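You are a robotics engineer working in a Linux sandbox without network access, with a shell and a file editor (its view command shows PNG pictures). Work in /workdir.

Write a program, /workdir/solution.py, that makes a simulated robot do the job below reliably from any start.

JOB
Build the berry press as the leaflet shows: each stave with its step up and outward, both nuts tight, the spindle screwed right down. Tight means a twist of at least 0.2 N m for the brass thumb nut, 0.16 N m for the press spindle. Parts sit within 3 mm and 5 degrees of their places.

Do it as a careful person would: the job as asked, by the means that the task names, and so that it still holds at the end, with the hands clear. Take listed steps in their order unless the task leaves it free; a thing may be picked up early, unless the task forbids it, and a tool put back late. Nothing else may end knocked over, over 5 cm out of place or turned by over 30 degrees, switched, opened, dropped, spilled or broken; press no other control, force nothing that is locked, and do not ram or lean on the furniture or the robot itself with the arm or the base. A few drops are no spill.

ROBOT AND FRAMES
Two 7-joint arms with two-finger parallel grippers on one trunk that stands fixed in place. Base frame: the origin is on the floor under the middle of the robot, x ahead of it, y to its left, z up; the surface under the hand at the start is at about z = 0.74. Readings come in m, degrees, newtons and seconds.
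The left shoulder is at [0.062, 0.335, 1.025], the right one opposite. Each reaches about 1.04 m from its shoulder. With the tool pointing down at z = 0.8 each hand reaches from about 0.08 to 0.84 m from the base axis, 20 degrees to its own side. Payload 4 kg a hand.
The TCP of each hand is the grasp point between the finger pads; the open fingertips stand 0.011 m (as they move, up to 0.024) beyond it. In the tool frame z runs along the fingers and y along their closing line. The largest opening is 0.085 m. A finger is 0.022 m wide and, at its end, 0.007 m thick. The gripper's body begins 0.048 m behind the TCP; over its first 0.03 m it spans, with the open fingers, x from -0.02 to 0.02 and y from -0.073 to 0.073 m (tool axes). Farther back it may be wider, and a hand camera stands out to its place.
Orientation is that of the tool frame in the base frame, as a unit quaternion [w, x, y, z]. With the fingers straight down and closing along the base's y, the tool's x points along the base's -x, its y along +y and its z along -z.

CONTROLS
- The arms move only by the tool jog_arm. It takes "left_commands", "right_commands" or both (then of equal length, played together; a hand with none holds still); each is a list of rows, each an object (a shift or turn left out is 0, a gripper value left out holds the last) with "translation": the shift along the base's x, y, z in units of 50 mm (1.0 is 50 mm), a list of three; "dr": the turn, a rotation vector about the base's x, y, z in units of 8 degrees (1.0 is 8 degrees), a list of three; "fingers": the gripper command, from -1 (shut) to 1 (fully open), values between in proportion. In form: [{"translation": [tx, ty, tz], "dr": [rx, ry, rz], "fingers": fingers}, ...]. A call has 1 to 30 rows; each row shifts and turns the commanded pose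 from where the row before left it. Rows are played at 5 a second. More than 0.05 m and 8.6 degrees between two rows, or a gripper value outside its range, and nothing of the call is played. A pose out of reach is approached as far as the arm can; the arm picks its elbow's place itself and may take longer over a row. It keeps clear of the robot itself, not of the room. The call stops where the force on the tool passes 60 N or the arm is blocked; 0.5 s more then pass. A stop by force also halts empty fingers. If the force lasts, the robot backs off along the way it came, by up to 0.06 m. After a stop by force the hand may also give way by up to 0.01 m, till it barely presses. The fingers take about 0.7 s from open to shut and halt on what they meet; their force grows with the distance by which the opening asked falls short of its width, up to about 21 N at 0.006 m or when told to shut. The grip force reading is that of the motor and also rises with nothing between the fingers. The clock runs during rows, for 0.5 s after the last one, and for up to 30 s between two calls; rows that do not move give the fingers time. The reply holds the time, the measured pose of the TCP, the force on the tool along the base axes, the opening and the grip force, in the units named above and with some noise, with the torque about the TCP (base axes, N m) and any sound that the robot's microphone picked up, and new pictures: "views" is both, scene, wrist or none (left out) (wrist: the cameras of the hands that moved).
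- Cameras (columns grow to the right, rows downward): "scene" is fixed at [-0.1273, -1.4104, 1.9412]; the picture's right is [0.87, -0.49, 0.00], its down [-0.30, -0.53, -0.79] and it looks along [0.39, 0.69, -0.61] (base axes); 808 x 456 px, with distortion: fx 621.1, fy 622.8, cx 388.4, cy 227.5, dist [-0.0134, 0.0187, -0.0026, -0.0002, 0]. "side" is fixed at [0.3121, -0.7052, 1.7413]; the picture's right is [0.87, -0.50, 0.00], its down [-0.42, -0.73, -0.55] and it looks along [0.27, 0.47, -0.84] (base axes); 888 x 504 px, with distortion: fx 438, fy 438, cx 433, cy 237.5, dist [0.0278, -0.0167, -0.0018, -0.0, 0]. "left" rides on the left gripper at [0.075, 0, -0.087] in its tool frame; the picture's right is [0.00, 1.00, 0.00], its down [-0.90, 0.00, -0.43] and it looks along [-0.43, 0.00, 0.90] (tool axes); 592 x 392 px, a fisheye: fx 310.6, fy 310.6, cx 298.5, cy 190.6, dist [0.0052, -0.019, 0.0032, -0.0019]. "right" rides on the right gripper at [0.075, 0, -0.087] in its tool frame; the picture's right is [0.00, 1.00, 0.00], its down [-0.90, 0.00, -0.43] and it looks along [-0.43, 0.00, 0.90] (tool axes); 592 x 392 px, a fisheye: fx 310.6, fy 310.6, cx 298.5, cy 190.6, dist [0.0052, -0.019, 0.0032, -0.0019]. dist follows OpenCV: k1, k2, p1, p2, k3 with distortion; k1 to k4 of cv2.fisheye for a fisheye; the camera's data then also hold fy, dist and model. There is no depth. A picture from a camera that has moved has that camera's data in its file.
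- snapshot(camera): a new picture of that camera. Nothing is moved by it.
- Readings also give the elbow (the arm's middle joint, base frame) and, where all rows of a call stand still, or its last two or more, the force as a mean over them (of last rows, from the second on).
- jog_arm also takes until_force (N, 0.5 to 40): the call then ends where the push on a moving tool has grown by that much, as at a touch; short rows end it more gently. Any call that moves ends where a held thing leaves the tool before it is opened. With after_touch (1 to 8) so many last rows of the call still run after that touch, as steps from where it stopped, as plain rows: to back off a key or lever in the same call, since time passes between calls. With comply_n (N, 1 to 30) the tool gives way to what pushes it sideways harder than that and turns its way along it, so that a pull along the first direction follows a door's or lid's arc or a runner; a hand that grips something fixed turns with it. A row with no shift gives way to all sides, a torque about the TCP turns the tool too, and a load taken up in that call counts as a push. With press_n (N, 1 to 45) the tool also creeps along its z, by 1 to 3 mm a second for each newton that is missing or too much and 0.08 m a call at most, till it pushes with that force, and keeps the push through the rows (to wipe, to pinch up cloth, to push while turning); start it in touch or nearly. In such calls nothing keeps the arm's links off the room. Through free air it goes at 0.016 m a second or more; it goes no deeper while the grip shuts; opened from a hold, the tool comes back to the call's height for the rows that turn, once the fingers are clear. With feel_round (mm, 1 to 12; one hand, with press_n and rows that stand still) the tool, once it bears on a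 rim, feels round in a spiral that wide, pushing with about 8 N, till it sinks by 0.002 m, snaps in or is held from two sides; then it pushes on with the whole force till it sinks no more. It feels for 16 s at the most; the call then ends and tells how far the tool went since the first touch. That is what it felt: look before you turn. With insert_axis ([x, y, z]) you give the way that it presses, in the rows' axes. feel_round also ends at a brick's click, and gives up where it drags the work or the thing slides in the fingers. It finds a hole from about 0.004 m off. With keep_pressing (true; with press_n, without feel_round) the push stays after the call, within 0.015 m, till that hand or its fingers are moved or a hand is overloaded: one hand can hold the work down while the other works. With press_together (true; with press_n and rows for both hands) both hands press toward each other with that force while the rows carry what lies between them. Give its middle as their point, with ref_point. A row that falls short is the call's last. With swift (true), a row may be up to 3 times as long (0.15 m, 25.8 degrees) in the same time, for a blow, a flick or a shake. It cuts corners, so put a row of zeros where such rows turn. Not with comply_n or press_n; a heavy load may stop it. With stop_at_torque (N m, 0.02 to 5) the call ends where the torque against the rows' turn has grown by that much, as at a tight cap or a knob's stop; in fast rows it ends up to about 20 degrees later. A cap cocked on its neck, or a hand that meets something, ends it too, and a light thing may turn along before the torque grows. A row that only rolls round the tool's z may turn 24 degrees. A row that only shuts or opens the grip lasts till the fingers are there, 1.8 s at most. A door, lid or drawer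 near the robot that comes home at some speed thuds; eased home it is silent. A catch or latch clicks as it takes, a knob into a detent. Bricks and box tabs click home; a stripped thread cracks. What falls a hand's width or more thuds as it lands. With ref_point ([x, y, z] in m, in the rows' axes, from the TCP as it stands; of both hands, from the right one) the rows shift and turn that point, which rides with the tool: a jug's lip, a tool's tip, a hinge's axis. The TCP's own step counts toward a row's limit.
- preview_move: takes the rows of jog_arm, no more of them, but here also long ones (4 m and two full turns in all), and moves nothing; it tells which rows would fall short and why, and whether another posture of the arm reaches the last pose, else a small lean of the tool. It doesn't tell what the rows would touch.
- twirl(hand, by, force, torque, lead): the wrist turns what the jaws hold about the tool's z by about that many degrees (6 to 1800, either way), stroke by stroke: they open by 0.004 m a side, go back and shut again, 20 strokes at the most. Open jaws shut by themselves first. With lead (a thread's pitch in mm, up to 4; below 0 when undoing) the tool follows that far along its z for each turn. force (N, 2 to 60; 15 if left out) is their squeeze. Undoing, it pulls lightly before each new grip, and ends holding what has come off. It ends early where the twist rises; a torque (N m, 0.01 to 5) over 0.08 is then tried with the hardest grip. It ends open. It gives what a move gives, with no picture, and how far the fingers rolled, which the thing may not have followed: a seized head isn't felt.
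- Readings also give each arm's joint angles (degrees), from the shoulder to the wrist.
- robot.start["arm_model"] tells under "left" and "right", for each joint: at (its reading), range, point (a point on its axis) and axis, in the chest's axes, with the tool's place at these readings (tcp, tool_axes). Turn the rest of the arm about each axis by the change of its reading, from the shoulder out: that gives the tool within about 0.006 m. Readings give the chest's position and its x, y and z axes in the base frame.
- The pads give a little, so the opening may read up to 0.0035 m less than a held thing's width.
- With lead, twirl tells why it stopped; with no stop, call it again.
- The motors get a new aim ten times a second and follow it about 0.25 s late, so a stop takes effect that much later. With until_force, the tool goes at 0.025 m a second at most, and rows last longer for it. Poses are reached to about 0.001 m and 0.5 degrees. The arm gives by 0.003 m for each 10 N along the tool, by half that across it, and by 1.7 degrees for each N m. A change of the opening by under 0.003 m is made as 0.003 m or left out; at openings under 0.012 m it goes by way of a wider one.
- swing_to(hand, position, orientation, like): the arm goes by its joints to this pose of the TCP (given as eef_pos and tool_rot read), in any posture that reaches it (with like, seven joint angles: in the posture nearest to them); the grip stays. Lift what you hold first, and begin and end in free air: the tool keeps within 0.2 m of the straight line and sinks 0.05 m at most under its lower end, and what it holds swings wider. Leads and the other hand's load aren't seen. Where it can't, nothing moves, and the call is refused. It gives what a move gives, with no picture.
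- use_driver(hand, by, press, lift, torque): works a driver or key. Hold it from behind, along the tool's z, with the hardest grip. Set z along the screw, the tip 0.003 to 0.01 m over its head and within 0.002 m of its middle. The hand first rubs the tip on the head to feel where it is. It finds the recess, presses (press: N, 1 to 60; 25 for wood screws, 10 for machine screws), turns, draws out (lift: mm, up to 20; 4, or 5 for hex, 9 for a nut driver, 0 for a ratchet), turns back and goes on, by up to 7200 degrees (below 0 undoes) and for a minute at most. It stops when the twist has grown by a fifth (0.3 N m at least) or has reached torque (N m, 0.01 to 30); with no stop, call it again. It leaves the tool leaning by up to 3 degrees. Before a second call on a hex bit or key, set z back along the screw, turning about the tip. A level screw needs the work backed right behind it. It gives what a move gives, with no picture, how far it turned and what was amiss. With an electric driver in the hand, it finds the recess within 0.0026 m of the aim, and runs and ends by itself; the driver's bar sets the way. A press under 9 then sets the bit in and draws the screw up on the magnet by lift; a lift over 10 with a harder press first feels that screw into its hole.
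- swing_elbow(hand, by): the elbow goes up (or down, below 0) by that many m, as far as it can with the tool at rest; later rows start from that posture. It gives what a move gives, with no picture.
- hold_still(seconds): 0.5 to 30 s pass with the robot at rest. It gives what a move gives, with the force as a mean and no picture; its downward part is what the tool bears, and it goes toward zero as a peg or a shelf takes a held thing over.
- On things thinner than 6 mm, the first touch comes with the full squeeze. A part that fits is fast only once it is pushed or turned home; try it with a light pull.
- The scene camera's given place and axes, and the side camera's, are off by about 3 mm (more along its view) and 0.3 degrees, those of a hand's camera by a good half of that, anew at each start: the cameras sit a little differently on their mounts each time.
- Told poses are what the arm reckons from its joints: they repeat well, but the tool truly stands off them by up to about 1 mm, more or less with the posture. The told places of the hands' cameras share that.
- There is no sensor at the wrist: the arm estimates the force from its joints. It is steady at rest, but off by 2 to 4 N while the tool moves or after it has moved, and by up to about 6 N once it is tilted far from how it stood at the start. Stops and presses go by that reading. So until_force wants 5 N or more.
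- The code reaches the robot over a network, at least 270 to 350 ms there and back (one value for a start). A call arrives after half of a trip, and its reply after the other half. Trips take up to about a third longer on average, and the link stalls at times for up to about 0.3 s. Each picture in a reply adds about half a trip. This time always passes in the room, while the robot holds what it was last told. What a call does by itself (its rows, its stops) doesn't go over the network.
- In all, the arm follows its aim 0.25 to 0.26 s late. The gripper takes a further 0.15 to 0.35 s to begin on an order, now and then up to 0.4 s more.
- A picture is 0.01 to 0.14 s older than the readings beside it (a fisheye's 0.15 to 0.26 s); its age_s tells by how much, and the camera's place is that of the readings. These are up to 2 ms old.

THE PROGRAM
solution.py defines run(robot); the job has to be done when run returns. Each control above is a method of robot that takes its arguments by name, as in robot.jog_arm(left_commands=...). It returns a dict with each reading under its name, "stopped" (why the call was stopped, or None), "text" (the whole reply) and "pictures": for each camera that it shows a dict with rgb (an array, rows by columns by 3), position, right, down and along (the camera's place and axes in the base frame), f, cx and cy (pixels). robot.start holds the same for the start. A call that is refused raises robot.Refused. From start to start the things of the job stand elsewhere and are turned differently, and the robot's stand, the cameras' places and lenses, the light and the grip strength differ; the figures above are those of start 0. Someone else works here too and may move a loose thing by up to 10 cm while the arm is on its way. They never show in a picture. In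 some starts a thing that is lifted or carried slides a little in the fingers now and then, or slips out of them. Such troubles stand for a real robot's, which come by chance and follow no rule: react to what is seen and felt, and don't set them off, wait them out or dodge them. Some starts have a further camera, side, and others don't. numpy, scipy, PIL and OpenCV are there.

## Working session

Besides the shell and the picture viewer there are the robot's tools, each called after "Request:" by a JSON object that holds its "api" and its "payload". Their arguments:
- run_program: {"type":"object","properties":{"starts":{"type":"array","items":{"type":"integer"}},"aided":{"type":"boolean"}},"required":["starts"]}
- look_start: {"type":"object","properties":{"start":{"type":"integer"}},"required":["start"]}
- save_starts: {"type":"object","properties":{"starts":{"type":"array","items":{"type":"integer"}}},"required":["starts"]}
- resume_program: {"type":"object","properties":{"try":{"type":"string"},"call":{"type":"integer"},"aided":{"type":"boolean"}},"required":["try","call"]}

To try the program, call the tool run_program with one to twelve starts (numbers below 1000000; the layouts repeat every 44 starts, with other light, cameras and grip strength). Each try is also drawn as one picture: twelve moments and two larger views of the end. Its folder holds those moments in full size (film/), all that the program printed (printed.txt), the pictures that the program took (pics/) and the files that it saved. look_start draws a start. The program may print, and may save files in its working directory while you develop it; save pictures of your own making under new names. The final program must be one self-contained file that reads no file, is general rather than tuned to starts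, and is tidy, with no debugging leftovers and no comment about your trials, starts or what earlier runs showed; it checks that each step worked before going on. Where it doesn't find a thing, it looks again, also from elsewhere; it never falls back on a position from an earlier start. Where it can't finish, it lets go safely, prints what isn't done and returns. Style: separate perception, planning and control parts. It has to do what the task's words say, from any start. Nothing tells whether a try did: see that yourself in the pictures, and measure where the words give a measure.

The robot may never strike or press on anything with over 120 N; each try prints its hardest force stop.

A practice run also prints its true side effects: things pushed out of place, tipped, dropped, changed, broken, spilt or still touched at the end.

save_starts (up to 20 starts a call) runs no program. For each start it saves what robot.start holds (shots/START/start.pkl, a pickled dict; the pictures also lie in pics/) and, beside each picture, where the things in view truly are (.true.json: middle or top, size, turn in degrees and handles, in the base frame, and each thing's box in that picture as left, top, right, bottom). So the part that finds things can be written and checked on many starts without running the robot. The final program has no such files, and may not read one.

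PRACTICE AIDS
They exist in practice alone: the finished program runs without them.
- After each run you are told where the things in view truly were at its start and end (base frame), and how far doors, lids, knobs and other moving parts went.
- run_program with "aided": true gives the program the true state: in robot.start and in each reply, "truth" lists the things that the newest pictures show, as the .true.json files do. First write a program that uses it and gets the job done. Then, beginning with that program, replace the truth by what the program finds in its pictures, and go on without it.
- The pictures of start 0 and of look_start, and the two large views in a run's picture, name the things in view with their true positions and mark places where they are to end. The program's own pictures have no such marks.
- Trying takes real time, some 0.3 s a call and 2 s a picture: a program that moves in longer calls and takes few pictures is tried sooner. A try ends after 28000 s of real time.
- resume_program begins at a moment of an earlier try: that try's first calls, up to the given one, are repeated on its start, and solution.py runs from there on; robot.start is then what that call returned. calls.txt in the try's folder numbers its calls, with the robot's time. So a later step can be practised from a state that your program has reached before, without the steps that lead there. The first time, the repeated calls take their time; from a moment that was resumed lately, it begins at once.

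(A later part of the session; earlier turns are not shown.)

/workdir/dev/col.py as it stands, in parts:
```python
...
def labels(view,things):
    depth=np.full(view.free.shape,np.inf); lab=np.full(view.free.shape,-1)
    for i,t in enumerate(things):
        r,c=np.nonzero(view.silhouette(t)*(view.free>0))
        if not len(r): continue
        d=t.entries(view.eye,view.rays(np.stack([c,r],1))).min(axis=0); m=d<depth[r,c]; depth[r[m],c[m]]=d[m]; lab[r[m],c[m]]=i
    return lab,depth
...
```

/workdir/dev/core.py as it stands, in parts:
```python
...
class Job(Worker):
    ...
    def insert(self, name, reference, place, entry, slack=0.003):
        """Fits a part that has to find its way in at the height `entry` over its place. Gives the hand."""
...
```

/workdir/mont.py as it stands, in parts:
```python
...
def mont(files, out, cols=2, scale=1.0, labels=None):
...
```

Request:
{"api": "run_program", "payload": {"starts": [163,164,165,166,167,168,169,170,171,172,173,174]}}

```text
start 163: the program ran to its end; ended at 2322 s after 970 calls; force stops 0; side effects: none; picture: runs/080_start163/film.png
truly, at the start (base frame, m): press base middle [0.566, 0.01, 0.836], turned -89.0 degrees; juice pan middle [0.405, 0.399, 0.755], turned -148.0 degrees; basket stave middle [0.552, -0.196, 0.792], turned -83.0 degrees; basket stave middle [0.557, -0.238, 0.792], turned -83.0 degrees; basket stave middle [0.562, -0.28, 0.792], turned -83.0 degrees; basket stave middle [0.567, -0.322, 0.792], turned -83.0 degrees; basket stave middle [0.572, -0.363, 0.792], turned -83.0 degrees; basket stave middle [0.604, -0.19, 0.792], turned -83.0 degrees; basket stave middle [0.609, -0.232, 0.792], turned -83.0 degrees; basket stave middle [0.613, -0.274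, 0.792], turned -83.0 degrees; basket stave middle [0.618, -0.316, 0.792], turned -83.0 degrees; basket stave middle [0.623, -0.357, 0.792], turned -83.0 degrees; green hoop middle [0.667, 0.373, 0.748], turned 85.0 degrees; press stamp middle [0.363, 0.011, 0.788], turned 100.0 degrees; press post middle [0.559, 0.227, 0.802], turned -153.0 degrees; press post middle [0.396, 0.139, 0.802], turned -92.0 degrees
truly, at the end (base frame, m): press base middle [0.471, -0.001, 0.836], turned -89.0 degrees; juice pan middle [0.454, -0.001, 0.783], turned -89.0 degrees; basket stave middle [0.505, 0.026, 0.819], turned 127.0 degrees; basket stave middle [0.506, -0.026, 0.819], turned 54.0 degrees; basket stave middle [0.484, -0.042, 0.819], turned 18.0 degrees; basket stave middle [0.514, -0.001, 0.819], turned 91.0 degrees; basket stave middle [0.483, 0.041, 0.819], turned 163.0 degrees; basket stave middle [0.434, -0.027, 0.819], turned -52.0 degrees; basket stave middle [0.434, 0.025, 0.819], turned -125.0 degrees; basket stave middle [0.456, 0.041, 0.819], turned -162.0 degrees; basket stave middle [0.426, -0.001, 0.819], turned -89.0 degrees; basket stave middle [0.457, -0.043, 0.819], turned -17.0 degrees; green hoop middle [0.47, 0.0, 0.855], turned 57.0 degrees; press stamp middle [0.47, 0.0, 0.838], turned 123.0 degrees; press post middle [0.47, 0.099, 0.83], turned 174.0 degrees; press post middle [0.472, -0.1, 0.83], turned -83.0 degrees
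The press is built.

start 164: the program ran to its end; ended at 2212 s after 888 calls; force stops 0; side effects: none; picture: runs/080_start164/film.png
truly, at the start (base frame, m): press base middle [0.638, -0.006, 0.836], turned -77.0 degrees; juice pan middle [0.715, 0.344, 0.755], turned 180.0 degrees; basket stave middle [0.597, -0.215, 0.792], turned -82.0 degrees; basket stave middle [0.603, -0.257, 0.792], turned -82.0 degrees; basket stave middle [0.609, -0.298, 0.792], turned -82.0 degrees; basket stave middle [0.615, -0.34, 0.792], turned -82.0 degrees; basket stave middle [0.621, -0.381, 0.792], turned -82.0 degrees; basket stave middle [0.649, -0.208, 0.792], turned -82.0 degrees; basket stave middle [0.655, -0.249, 0.792], turned -82.0 degrees; basket stave middle [0.661, -0.291, 0.792], turned -82.0 degrees; basket stave middle [0.667, -0.333, 0.792], turned -82.0 degrees; basket stave middle [0.673, -0.374, 0.792], turned -82.0 degrees; green hoop middle [0.439, 0.432, 0.748], turned -36.0 degrees; press stamp middle [0.436, 0.182, 0.788], turned -12.0 degrees; press post middle [0.529, 0.194, 0.802], turned 58.0 degrees; press post middle [0.431, 0.268, 0.802], turned -165.0 degrees
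truly, at the end (base frame, m): press base middle [0.461, -0.019, 0.836], turned -91.0 degrees; juice pan middle [0.445, -0.019, 0.783], turned -91.0 degrees; basket stave middle [0.496, -0.046, 0.819], turned 53.0 degrees; basket stave middle [0.474, -0.061, 0.819], turned 16.0 degrees; basket stave middle [0.505, -0.021, 0.819], turned 89.0 degrees; basket stave middle [0.497, 0.005, 0.819], turned 124.0 degrees; basket stave middle [0.476, 0.022, 0.819], turned 161.0 degrees; basket stave middle [0.426, 0.008, 0.819], turned -127.0 degrees; basket stave middle [0.449, 0.023, 0.819], turned -163.0 degrees; basket stave middle [0.417, -0.018, 0.819], turned -92.0 degrees; basket stave middle [0.425, -0.044, 0.819], turned -55.0 degrees; basket stave middle [0.446, -0.061, 0.819], turned -19.0 degrees; green hoop middle [0.46, -0.019, 0.855], turned -94.0 degrees; press stamp middle [0.461, -0.019, 0.838], turned -17.0 degrees; press post middle [0.464, 0.081, 0.83], turned 58.0 degrees; press post middle [0.458, -0.119, 0.83], turned 96.0 degrees
The press is built.

start 165: the program ran to its end; ended at 2109 s after 868 calls; force stops 0; side effects: none; picture: runs/080_start165/film.png
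truly, at the start (base frame, m): press base middle [0.672, -0.053, 0.836], turned 81.0 degrees; juice pan middle [0.715, 0.21, 0.755], turned -91.0 degrees; basket stave middle [0.714, -0.293, 0.792], turned -99.0 degrees; basket stave middle [0.707, -0.335, 0.792], turned -99.0 degrees; basket stave middle [0.7, -0.376, 0.792], turned -99.0 degrees; basket stave middle [0.693, -0.417, 0.792], turned -99.0 degrees; basket stave middle [0.686, -0.459, 0.792], turned -99.0 degrees; basket stave middle [0.765, -0.302, 0.792], turned -99.0 degrees; basket stave middle [0.758, -0.343, 0.792], turned -99.0 degrees; basket stave middle [0.751, -0.385, 0.792], turned -99.0 degrees; basket stave middle [0.744, -0.426, 0.792], turned -99.0 degrees; basket stave middle [0.737, -0.467, 0.792], turned -99.0 degrees; green hoop middle [0.733, 0.386, 0.748], turned 127.0 degrees; press stamp middle [0.528, 0.164, 0.788], turned 113.0 degrees; press post middle [0.575, 0.265, 0.802], turned 113.0 degrees; press post middle [0.435, 0.162, 0.802], turned 73.0 degrees
truly, at the end (base frame, m): press base middle [0.489, -0.039, 0.836], turned 81.0 degrees; juice pan middle [0.505, -0.042, 0.783], turned 81.0 degrees; basket stave middle [0.469, -0.078, 0.819], turned -29.0 degrees; basket stave middle [0.45, -0.058, 0.819], turned -64.0 degrees; basket stave middle [0.446, -0.032, 0.819], turned -99.0 degrees; basket stave middle [0.483, 0.005, 0.819], turned -171.0 degrees; basket stave middle [0.459, -0.007, 0.819], turned -135.0 degrees; basket stave middle [0.509, 0.0, 0.819], turned 153.0 degrees; basket stave middle [0.528, -0.02, 0.819], turned 117.0 degrees; basket stave middle [0.532, -0.046, 0.819], turned 81.0 degrees; basket stave middle [0.495, -0.082, 0.819], turned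 8.0 degrees; basket stave middle [0.52, -0.07, 0.819], turned 45.0 degrees; green hoop middle [0.489, -0.038, 0.855], turned 57.0 degrees; press stamp middle [0.489, -0.039, 0.838], turned 104.0 degrees; press post middle [0.472, -0.138, 0.83], turned 43.0 degrees; press post middle [0.505, 0.06, 0.83], turned 65.0 degrees
The press is built.

start 166: the program ran to its end; ended at 2065 s after 879 calls; force stops 0; side effects: none; picture: runs/080_start166/film.png
truly, at the start (base frame, m): press base middle [0.547, 0.004, 0.836], turned -84.0 degrees; juice pan middle [0.501, 0.293, 0.755], turned 174.0 degrees; basket stave middle [0.602, -0.217, 0.792], turned -105.0 degrees; basket stave middle [0.591, -0.258, 0.792], turned -105.0 degrees; basket stave middle [0.58, -0.298, 0.792], turned -105.0 degrees; basket stave middle [0.57, -0.339, 0.792], turned -105.0 degrees; basket stave middle [0.559, -0.379, 0.792], turned -105.0 degrees; basket stave middle [0.652, -0.23, 0.792], turned -105.0 degrees; basket stave middle [0.642, -0.271, 0.792], turned -105.0 degrees; basket stave middle [0.631, -0.312, 0.792], turned -105.0 degrees; basket stave middle [0.62, -0.352, 0.792], turned -105.0 degrees; basket stave middle [0.609, -0.393, 0.792], turned -105.0 degrees; green hoop middle [0.72, 0.379, 0.748], turned -44.0 degrees; press stamp middle [0.348, 0.273, 0.788], turned 110.0 degrees; press post middle [0.614, 0.515, 0.802], turned 103.0 degrees; press post middle [0.623, 0.202, 0.802], turned 70.0 degrees
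truly, at the end (base frame, m): press base middle [0.46, 0.001, 0.836], turned -84.0 degrees; juice pan middle [0.445, -0.001, 0.783], turned -83.0 degrees; basket stave middle [0.443, 0.041, 0.819], turned -155.0 degrees; basket stave middle [0.493, 0.03, 0.819], turned 133.0 degrees; basket stave middle [0.504, 0.006, 0.819], turned 97.0 degrees; basket stave middle [0.499, -0.021, 0.819], turned 60.0 degrees; basket stave middle [0.479, -0.04, 0.819], turned 25.0 degrees; basket stave middle [0.452, -0.043, 0.819], turned -11.0 degrees; basket stave middle [0.428, -0.029, 0.819], turned -47.0 degrees; basket stave middle [0.417, -0.005, 0.819], turned -83.0 degrees; basket stave middle [0.422, 0.022, 0.819], turned -119.0 degrees; basket stave middle [0.47, 0.043, 0.819], turned 169.0 degrees; green hoop middle [0.461, 0.001, 0.855], turned -98.0 degrees; press stamp middle [0.459, 0.0, 0.838], turned 53.0 degrees; press post middle [0.449, 0.101, 0.83], turned 44.0 degrees; press post middle [0.471, -0.099, 0.83], turned 13.0 degrees
The press is built.

start 167: the program ran to its end; ended at 3566 s after 1409 calls; force stops 0; side effects: none; picture: runs/080_start167/film.png
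truly, at the start (base frame, m): press base middle [0.581, -0.087, 0.836], turned -87.0 degrees; juice pan middle [0.646, 0.133, 0.755], turned -91.0 degrees; basket stave middle [0.571, -0.299, 0.792], turned -64.0 degrees; basket stave middle [0.59, -0.336, 0.792], turned -64.0 degrees; basket stave middle [0.608, -0.374, 0.792], turned -64.0 degrees; basket stave middle [0.626, -0.412, 0.792], turned -64.0 degrees; basket stave middle [0.645, -0.45, 0.792], turned -64.0 degrees; basket stave middle [0.618, -0.276, 0.792], turned -64.0 degrees; basket stave middle [0.637, -0.314, 0.792], turned -64.0 degrees; basket stave middle [0.655, -0.352, 0.792], turned -64.0 degrees; basket stave middle [0.673, -0.389, 0.792], turned -64.0 degrees; basket stave middle [0.692, -0.427, 0.792], turned -64.0 degrees; green hoop middle [0.481, 0.324, 0.748], turned -32.0 degrees; press stamp middle [0.469, 0.117, 0.788], turned 62.0 degrees; press post middle [0.408, 0.206, 0.802], turned 11.0 degrees; press post middle [0.767, 0.205, 0.802], turned 126.0 degrees
truly, at the end (base frame, m): press base middle [0.449, -0.04, 0.836], turned -102.0 degrees; juice pan middle [0.433, -0.037, 0.783], turned -102.0 degrees; basket stave middle [0.453, -0.084, 0.819], turned 6.0 degrees; basket stave middle [0.478, -0.073, 0.819], turned 42.0 degrees; basket stave middle [0.492, -0.05, 0.819], turned 78.0 degrees; basket stave middle [0.471, -0.002, 0.819], turned 150.0 degrees; basket stave middle [0.406, -0.032, 0.819], turned -102.0 degrees; basket stave middle [0.489, -0.022, 0.819], turned 114.0 degrees; basket stave middle [0.444, 0.003, 0.819], turned -174.0 degrees; basket stave middle [0.419, -0.008, 0.819], turned -138.0 degrees; basket stave middle [0.409, -0.058, 0.819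], turned -67.0 degrees; basket stave middle [0.427, -0.078, 0.819], turned -31.0 degrees; green hoop middle [0.449, -0.04, 0.855], turned -71.0 degrees; press stamp middle [0.449, -0.04, 0.838], turned 56.0 degrees; press post middle [0.428, -0.138, 0.83], turned -19.0 degrees; press post middle [0.47, 0.058, 0.83], turned 70.0 degrees
Trouble: the beam has slipped out of the fingers.
Trouble: the left hand stopped in row 4 (left hand): the held thing left the tool; the commanded pose is now the measured one.
Trouble: the pan does not go all the way down.
Trouble: the pan does not go all the way down.
Trouble: the right hand stopped in row 1 (right hand): the held thing left the tool; the commanded pose is now the measured one.
Trouble: the pan is not seen in the fingers.
The press is built.

start 168: the program ran to its end; ended at 1979 s after 803 calls; force stops 0; side effects: none; picture: runs/080_start168/film.png
truly, at the start (base frame, m): press base middle [0.53, -0.103, 0.836], turned 46.0 degrees; juice pan middle [0.556, 0.181, 0.755], turned -176.0 degrees; basket stave middle [0.569, -0.301, 0.792], turned -82.0 degrees; basket stave middle [0.575, -0.343, 0.792], turned -82.0 degrees; basket stave middle [0.581, -0.385, 0.792], turned -82.0 degrees; basket stave middle [0.587, -0.426, 0.792], turned -82.0 degrees; basket stave middle [0.593, -0.468, 0.792], turned -82.0 degrees; basket stave middle [0.62, -0.294, 0.792], turned -82.0 degrees; basket stave middle [0.626, -0.336, 0.792], turned -82.0 degrees; basket stave middle [0.632, -0.377, 0.792], turned -82.0 degrees; basket stave middle [0.638, -0.419, 0.792], turned -82.0 degrees; basket stave middle [0.644, -0.46, 0.792], turned -82.0 degrees; green hoop middle [0.592, 0.389,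 0.748], turned -101.0 degrees; press stamp middle [0.361, 0.315, 0.788], turned -173.0 degrees; press post middle [0.454, 0.361, 0.802], turned -176.0 degrees; press post middle [0.43, 0.211, 0.802], turned -136.0 degrees
truly, at the end (base frame, m): press base middle [0.489, -0.08, 0.836], turned 46.0 degrees; juice pan middle [0.501, -0.091, 0.783], turned 47.0 degrees; basket stave middle [0.508, -0.04, 0.819], turned 155.0 degrees; basket stave middle [0.481, -0.037, 0.819], turned -169.0 degrees; basket stave middle [0.457, -0.049, 0.819], turned -134.0 degrees; basket stave middle [0.445, -0.074, 0.819], turned -98.0 degrees; basket stave middle [0.451, -0.101, 0.819], turned -62.0 degrees; basket stave middle [0.47, -0.12, 0.819], turned -25.0 degrees; basket stave middle [0.497, -0.123, 0.819], turned 11.0 degrees; basket stave middle [0.521, -0.11, 0.819], turned 47.0 degrees; basket stave middle [0.533, -0.085, 0.819], turned 82.0 degrees; basket stave middle [0.528, -0.058, 0.819], turned 120.0 degrees; green hoop middle [0.489, -0.081, 0.855], turned -145.0 degrees; press stamp middle [0.489, -0.079, 0.838], turned 143.0 degrees; press post middle [0.42, -0.153, 0.83], turned 73.0 degrees; press post middle [0.558, -0.007, 0.83], turned 178.0 degrees
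The press is built.

start 169: the program ran to its end; ended at 2709 s after 1099 calls; force stops 0; side effects: none; picture: runs/080_start169/film.png
truly, at the start (base frame, m): press base middle [0.565, 0.029, 0.836], turned -97.0 degrees; juice pan middle [0.563, 0.293, 0.755], turned -91.0 degrees; basket stave middle [0.601, -0.18, 0.792], turned -104.0 degrees; basket stave middle [0.591, -0.221, 0.792], turned -104.0 degrees; basket stave middle [0.581, -0.261, 0.792], turned -104.0 degrees; basket stave middle [0.571, -0.302, 0.792], turned -104.0 degrees; basket stave middle [0.561, -0.343, 0.792], turned -104.0 degrees; basket stave middle [0.651, -0.192, 0.792], turned -104.0 degrees; basket stave middle [0.642, -0.233, 0.792], turned -104.0 degrees; basket stave middle [0.632, -0.274, 0.792], turned -104.0 degrees; basket stave middle [0.622, -0.314, 0.792], turned -104.0 degrees; basket stave middle [0.612, -0.355, 0.792], turned -104.0 degrees; green hoop middle [0.784, 0.35, 0.748], turned -56.0 degrees; press stamp middle [0.416, 0.415, 0.788], turned -81.0 degrees; press post middle [0.535, 0.425, 0.802], turned 153.0 degrees; press post middle [0.318, 0.139, 0.802], turned -122.0 degrees
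truly, at the end (base frame, m): press base middle [0.471, 0.001, 0.836], turned -97.0 degrees; juice pan middle [0.454, 0.003, 0.783], turned -98.0 degrees; basket stave middle [0.438, 0.032, 0.819], turned -133.0 degrees; basket stave middle [0.509, 0.022, 0.819], turned 118.0 degrees; basket stave middle [0.513, -0.005, 0.819], turned 82.0 degrees; basket stave middle [0.502, -0.029, 0.819], turned 46.0 degrees; basket stave middle [0.478, -0.042, 0.819], turned 10.0 degrees; basket stave middle [0.451, -0.039, 0.819], turned -26.0 degrees; basket stave middle [0.431, -0.02, 0.819], turned -62.0 degrees; basket stave middle [0.427, 0.007, 0.819], turned -98.0 degrees; basket stave middle [0.462, 0.044, 0.819], turned -170.0 degrees; basket stave middle [0.489, 0.04, 0.819], turned 154.0 degrees; green hoop middle [0.471, 0.001, 0.855], turned -148.0 degrees; press stamp middle [0.47, 0.001, 0.838], turned -120.0 degrees; press post middle [0.484, 0.1, 0.83], turned 121.0 degrees; press post middle [0.458, -0.098, 0.83], turned -136.0 degrees
Trouble: not seen: spindle.
Trouble: the hoop has slipped out of the fingers.
Trouble: the left hand stopped in row 7 (left hand): the held thing left the tool; the commanded pose is now the measured one.
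Trouble: the left hand stopped in row 5 (left hand): the held thing left the tool; the commanded pose is now the measured one.
The press is built.

start 170: the program ran to its end; ended at 2134 s after 838 calls; force stops 0; side effects: none; picture: runs/080_start170/film.png
truly, at the start (base frame, m): press base middle [0.543, -0.08, 0.836], turned -90.0 degrees; juice pan middle [0.559, 0.198, 0.755], turned 119.0 degrees; basket stave middle [0.59, -0.289, 0.792], turned -103.0 degrees; basket stave middle [0.58, -0.33, 0.792], turned -103.0 degrees; basket stave middle [0.57, -0.37, 0.792], turned -103.0 degrees; basket stave middle [0.561, -0.411, 0.792], turned -103.0 degrees; basket stave middle [0.551, -0.452, 0.792], turned -103.0 degrees; basket stave middle [0.64, -0.301, 0.792], turned -103.0 degrees; basket stave middle [0.631, -0.342, 0.792], turned -103.0 degrees; basket stave middle [0.621, -0.383, 0.792], turned -103.0 degrees; basket stave middle [0.611, -0.423, 0.792], turned -103.0 degrees; basket stave middle [0.602, -0.464, 0.792], turned -103.0 degrees; green hoop middle [0.604, 0.389, 0.748], turned 41.0 degrees; press stamp middle [0.32, -0.051, 0.788], turned -109.0 degrees; press post middle [0.383, 0.275, 0.802], turned -153.0 degrees; press post middle [0.346, 0.38, 0.802], turned -127.0 degrees
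truly, at the end (base frame, m): press base middle [0.49, -0.02, 0.836], turned -105.0 degrees; juice pan middle [0.474, -0.017, 0.783], turned -105.0 degrees; basket stave middle [0.514, 0.016, 0.819], turned 147.0 degrees; basket stave middle [0.531, -0.005, 0.819], turned 111.0 degrees; basket stave middle [0.532, -0.032, 0.819], turned 75.0 degrees; basket stave middle [0.517, -0.055, 0.819], turned 39.0 degrees; basket stave middle [0.492, -0.065, 0.819], turned 3.0 degrees; basket stave middle [0.466, -0.058, 0.819], turned -33.0 degrees; basket stave middle [0.449, -0.036, 0.819], turned -69.0 degrees; basket stave middle [0.447, -0.01, 0.819], turned -105.0 degrees; basket stave middle [0.462, 0.013, 0.819], turned -141.0 degrees; basket stave middle [0.487, 0.023, 0.819], turned -177.0 degrees; green hoop middle [0.489, -0.02, 0.855], turned 2.0 degrees; press stamp middle [0.489, -0.021, 0.838], turned -96.0 degrees; press post middle [0.516, 0.077, 0.83], turned -173.0 degrees; press post middle [0.464, -0.118, 0.83], turned 104.0 degrees
The press is built.

start 171: the program ran to its end; ended at 2296 s after 944 calls; force stops 0; side effects: none; picture: runs/080_start171/film.png
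truly, at the start (base frame, m): press base middle [0.686, 0.027, 0.836], turned -89.0 degrees; juice pan middle [0.694, 0.288, 0.755], turned -85.0 degrees; basket stave middle [0.689, -0.152, 0.792], turned -85.0 degrees; basket stave middle [0.692, -0.194, 0.792], turned -85.0 degrees; basket stave middle [0.696, -0.236, 0.792], turned -85.0 degrees; basket stave middle [0.7, -0.278, 0.792], turned -85.0 degrees; basket stave middle [0.704, -0.32, 0.792], turned -85.0 degrees; basket stave middle [0.74, -0.148, 0.792], turned -85.0 degrees; basket stave middle [0.744, -0.19, 0.792], turned -85.0 degrees; basket stave middle [0.748, -0.231, 0.792], turned -85.0 degrees; basket stave middle [0.752, -0.273, 0.792], turned -85.0 degrees; basket stave middle [0.756, -0.315, 0.792], turned -85.0 degrees; green hoop middle [0.87, 0.4, 0.748], turned -170.0 degrees; press stamp middle [0.442, 0.252, 0.788], turned 111.0 degrees; press post middle [0.563, 0.015, 0.802], turned 0.0 degrees; press post middle [0.526, 0.229, 0.802], turned 147.0 degrees
truly, at the end (base frame, m): press base middle [0.481, 0.0, 0.836], turned -90.0 degrees; juice pan middle [0.465, 0.001, 0.783], turned -90.0 degrees; basket stave middle [0.494, 0.043, 0.819], turned 162.0 degrees; basket stave middle [0.517, 0.027, 0.819], turned 126.0 degrees; basket stave middle [0.517, -0.024, 0.819], turned 54.0 degrees; basket stave middle [0.495, -0.04, 0.819], turned 18.0 degrees; basket stave middle [0.525, 0.001, 0.819], turned 90.0 degrees; basket stave middle [0.468, -0.041, 0.819], turned -18.0 degrees; basket stave middle [0.446, -0.024, 0.819], turned -54.0 degrees; basket stave middle [0.446, 0.027, 0.819], turned -126.0 degrees; basket stave middle [0.468, 0.043, 0.819], turned -162.0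 degrees; basket stave middle [0.437, 0.001, 0.819], turned -90.0 degrees; green hoop middle [0.481, 0.001, 0.855], turned -166.0 degrees; press stamp middle [0.48, 0.0, 0.838], turned 81.0 degrees; press post middle [0.48, 0.1, 0.83], turned 37.0 degrees; press post middle [0.482, -0.099, 0.83], turned 123.0 degrees
Trouble: the fingers did not get hold of the spindle.
The press is built.

start 172: the program ran to its end; ended at 2290 s after 953 calls; force stops 0; side effects: none; picture: runs/080_start172/film.png
truly, at the start (base frame, m): press base middle [0.513, -0.11, 0.836], turned -112.0 degrees; juice pan middle [0.53, 0.12, 0.755], turned -91.0 degrees; basket stave middle [0.51, -0.311, 0.792], turned -94.0 degrees; basket stave middle [0.507, -0.353, 0.792], turned -94.0 degrees; basket stave middle [0.504, -0.395, 0.792], turned -94.0 degrees; basket stave middle [0.501, -0.437, 0.792], turned -94.0 degrees; basket stave middle [0.498, -0.478, 0.792], turned -94.0 degrees; basket stave middle [0.562, -0.315, 0.792], turned -94.0 degrees; basket stave middle [0.559, -0.357, 0.792], turned -94.0 degrees; basket stave middle [0.556, -0.398, 0.792], turned -94.0 degrees; basket stave middle [0.553, -0.44, 0.792], turned -94.0 degrees; basket stave middle [0.55, -0.482, 0.792], turned -94.0 degrees; green hoop middle [0.646, 0.29, 0.748], turned -36.0 degrees; press stamp middle [0.354, 0.201, 0.788], turned -8.0 degrees; press post middle [0.364, 0.103, 0.802], turned 14.0 degrees; press post middle [0.522, 0.313, 0.802], turned 12.0 degrees
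truly, at the end (base frame, m): press base middle [0.441, -0.08, 0.836], turned -112.0 degrees; juice pan middle [0.425, -0.074, 0.783], turned -112.0 degrees; basket stave middle [0.481, -0.096, 0.819], turned 68.0 degrees; basket stave middle [0.438, -0.124, 0.819], turned -4.0 degrees; basket stave middle [0.464, -0.117, 0.819], turned 32.0 degrees; basket stave middle [0.482, -0.069, 0.819], turned 104.0 degrees; basket stave middle [0.469, -0.046, 0.819], turned 141.0 degrees; basket stave middle [0.399, -0.064, 0.819], turned -112.0 degrees; basket stave middle [0.444, -0.036, 0.819], turned 176.0 degrees; basket stave middle [0.417, -0.043, 0.819], turned -148.0 degrees; basket stave middle [0.397, -0.09, 0.819], turned -75.0 degrees; basket stave middle [0.412, -0.114, 0.819], turned -40.0 degrees; green hoop middle [0.44, -0.08, 0.855], turned -109.0 degrees; press stamp middle [0.441, -0.081, 0.838], turned -22.0 degrees; press post middle [0.403, -0.173, 0.83], turned -6.0 degrees; press post middle [0.478, 0.013, 0.83], turned -30.0 degrees
Trouble: the beam is not seen where it was.
Trouble: the left hand stopped in row 3 (left hand): the held thing left the tool; the commanded pose is now the measured one.
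The press is built.

start 173: the program ran to its end; ended at 2338 s after 907 calls; force stops 0; side effects: none; picture: runs/080_start173/film.png
truly, at the start (base frame, m): press base middle [0.681, -0.01, 0.836], turned -90.0 degrees; juice pan middle [0.556, 0.34, 0.755], turned -80.0 degrees; basket stave middle [0.693, -0.203, 0.792], turned -81.0 degrees; basket stave middle [0.699, -0.245, 0.792], turned -81.0 degrees; basket stave middle [0.705, -0.286, 0.792], turned -81.0 degrees; basket stave middle [0.711, -0.328, 0.792], turned -81.0 degrees; basket stave middle [0.718, -0.369, 0.792], turned -81.0 degrees; basket stave middle [0.744, -0.195, 0.792], turned -81.0 degrees; basket stave middle [0.75, -0.237, 0.792], turned -81.0 degrees; basket stave middle [0.757, -0.278, 0.792], turned -81.0 degrees; basket stave middle [0.763, -0.32, 0.792], turned -81.0 degrees; basket stave middle [0.769, -0.361, 0.792], turned -81.0 degrees; green hoop middle [0.745, 0.262, 0.748], turned 169.0 degrees; press stamp middle [0.466, -0.087, 0.788], turned -123.0 degrees; press post middle [0.875, 0.346, 0.802], turned -76.0 degrees; press post middle [0.637, 0.469, 0.802], turned -8.0 degrees
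truly, at the end (base frame, m): press base middle [0.479, 0.001, 0.836], turned -90.0 degrees; juice pan middle [0.462, 0.001, 0.783], turned -91.0 degrees; basket stave middle [0.513, -0.026, 0.819], turned 53.0 degrees; basket stave middle [0.491, -0.042, 0.819], turned 16.0 degrees; basket stave middle [0.522, -0.001, 0.819], turned 89.0 degrees; basket stave middle [0.514, 0.026, 0.819], turned 125.0 degrees; basket stave middle [0.492, 0.042, 0.819], turned 161.0 degrees; basket stave middle [0.443, 0.027, 0.819], turned -126.0 degrees; basket stave middle [0.465, 0.043, 0.819], turned -163.0 degrees; basket stave middle [0.434, 0.001, 0.819], turned -91.0 degrees; basket stave middle [0.442, -0.024, 0.819], turned -55.0 degrees; basket stave middle [0.464, -0.041, 0.819], turned -19.0 degrees; green hoop middle [0.479, 0.001, 0.855], turned 108.0 degrees; press stamp middle [0.478, 0.001, 0.838], turned -131.0 degrees; press post middle [0.48, 0.101, 0.83], turned -109.0 degrees; press post middle [0.478, -0.099, 0.83], turned -100.0 degrees
The press is built.

start 174: the program ran to its end; ended at 2740 s after 1133 calls; force stops 0; side effects: none; picture: runs/080_start174/film.png
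truly, at the start (base frame, m): press base middle [0.678, -0.132, 0.836], turned -90.0 degrees; juice pan middle [0.672, 0.097, 0.755], turned -83.0 degrees; basket stave middle [0.625, -0.4, 0.792], turned -89.0 degrees; basket stave middle [0.625, -0.442, 0.792], turned -89.0 degrees; basket stave middle [0.626, -0.484, 0.792], turned -89.0 degrees; basket stave middle [0.626, -0.526, 0.792], turned -89.0 degrees; basket stave middle [0.627, -0.568, 0.792], turned -89.0 degrees; basket stave middle [0.677, -0.399, 0.792], turned -89.0 degrees; basket stave middle [0.677, -0.441, 0.792], turned -89.0 degrees; basket stave middle [0.678, -0.483, 0.792], turned -89.0 degrees; basket stave middle [0.678, -0.525, 0.792], turned -89.0 degrees; basket stave middle [0.679, -0.567, 0.792], turned -89.0 degrees; green hoop middle [0.47, 0.15, 0.748], turned -175.0 degrees; press stamp middle [0.442, -0.1, 0.788], turned 87.0 degrees; press post middle [0.665, 0.21, 0.802], turned 59.0 degrees; press post middle [0.49, 0.266, 0.802], turned 29.0 degrees
truly, at the end (base frame, m): press base middle [0.485, -0.013, 0.836], turned -90.0 degrees; juice pan middle [0.468, -0.012, 0.783], turned -90.0 degrees; basket stave middle [0.498, -0.054, 0.819], turned 18.0 degrees; basket stave middle [0.52, -0.038, 0.819], turned 54.0 degrees; basket stave middle [0.528, -0.012, 0.819], turned 90.0 degrees; basket stave middle [0.52, 0.014, 0.819], turned 126.0 degrees; basket stave middle [0.498, 0.029, 0.819], turned 162.0 degrees; basket stave middle [0.472, 0.029, 0.819], turned -163.0 degrees; basket stave middle [0.449, 0.013, 0.819], turned -127.0 degrees; basket stave middle [0.441, -0.012, 0.819], turned -90.0 degrees; basket stave middle [0.449, -0.038, 0.819], turned -55.0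 degrees; basket stave middle [0.471, -0.054, 0.819], turned -18.0 degrees; green hoop middle [0.484, -0.014, 0.855], turned -144.0 degrees; press stamp middle [0.484, -0.014, 0.838], turned 85.0 degrees; press post middle [0.485, 0.087, 0.83], turned 33.0 degrees; press post middle [0.486, -0.113, 0.83], turned -36.0 degrees
Trouble: the right hand stopped in row 1 (right hand): the held thing left the tool; the commanded pose is now the measured one.
Trouble: the left hand stopped in row 3 (left hand): the held thing left the tool; the commanded pose is now the measured one.
Trouble: the fingers did not get hold of the nut 2.
The press is built.
```

```bash
cd /workdir; cat > dev/lastviews.py <<'E'
import sys,glob,os,cv2,numpy as np
sys.path.insert(0,'/workdir'); from mont import mont
run=int(sys.argv[1]); ims=[];labels=[]
for d in sorted(glob.glob(f'/workdir/runs/{run:03d}_*')):
    fs=sorted((f for f in glob.glob(d+'/pics/*.png') if f.endswith(('left.png','right.png'))),key=lambda f:int(os.path.basename(f).split('_')[0]))
    im=cv2.imread(fs[-1])[20:330,100:500]; ims.append(cv2.resize(im,(320,248))); labels.append(d.split('start')[1])
mont(ims,'/workdir/v/ends.png',4,1.0,labels)
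E
python3 dev/lastviews.py 80
```

```text
(no output)
```

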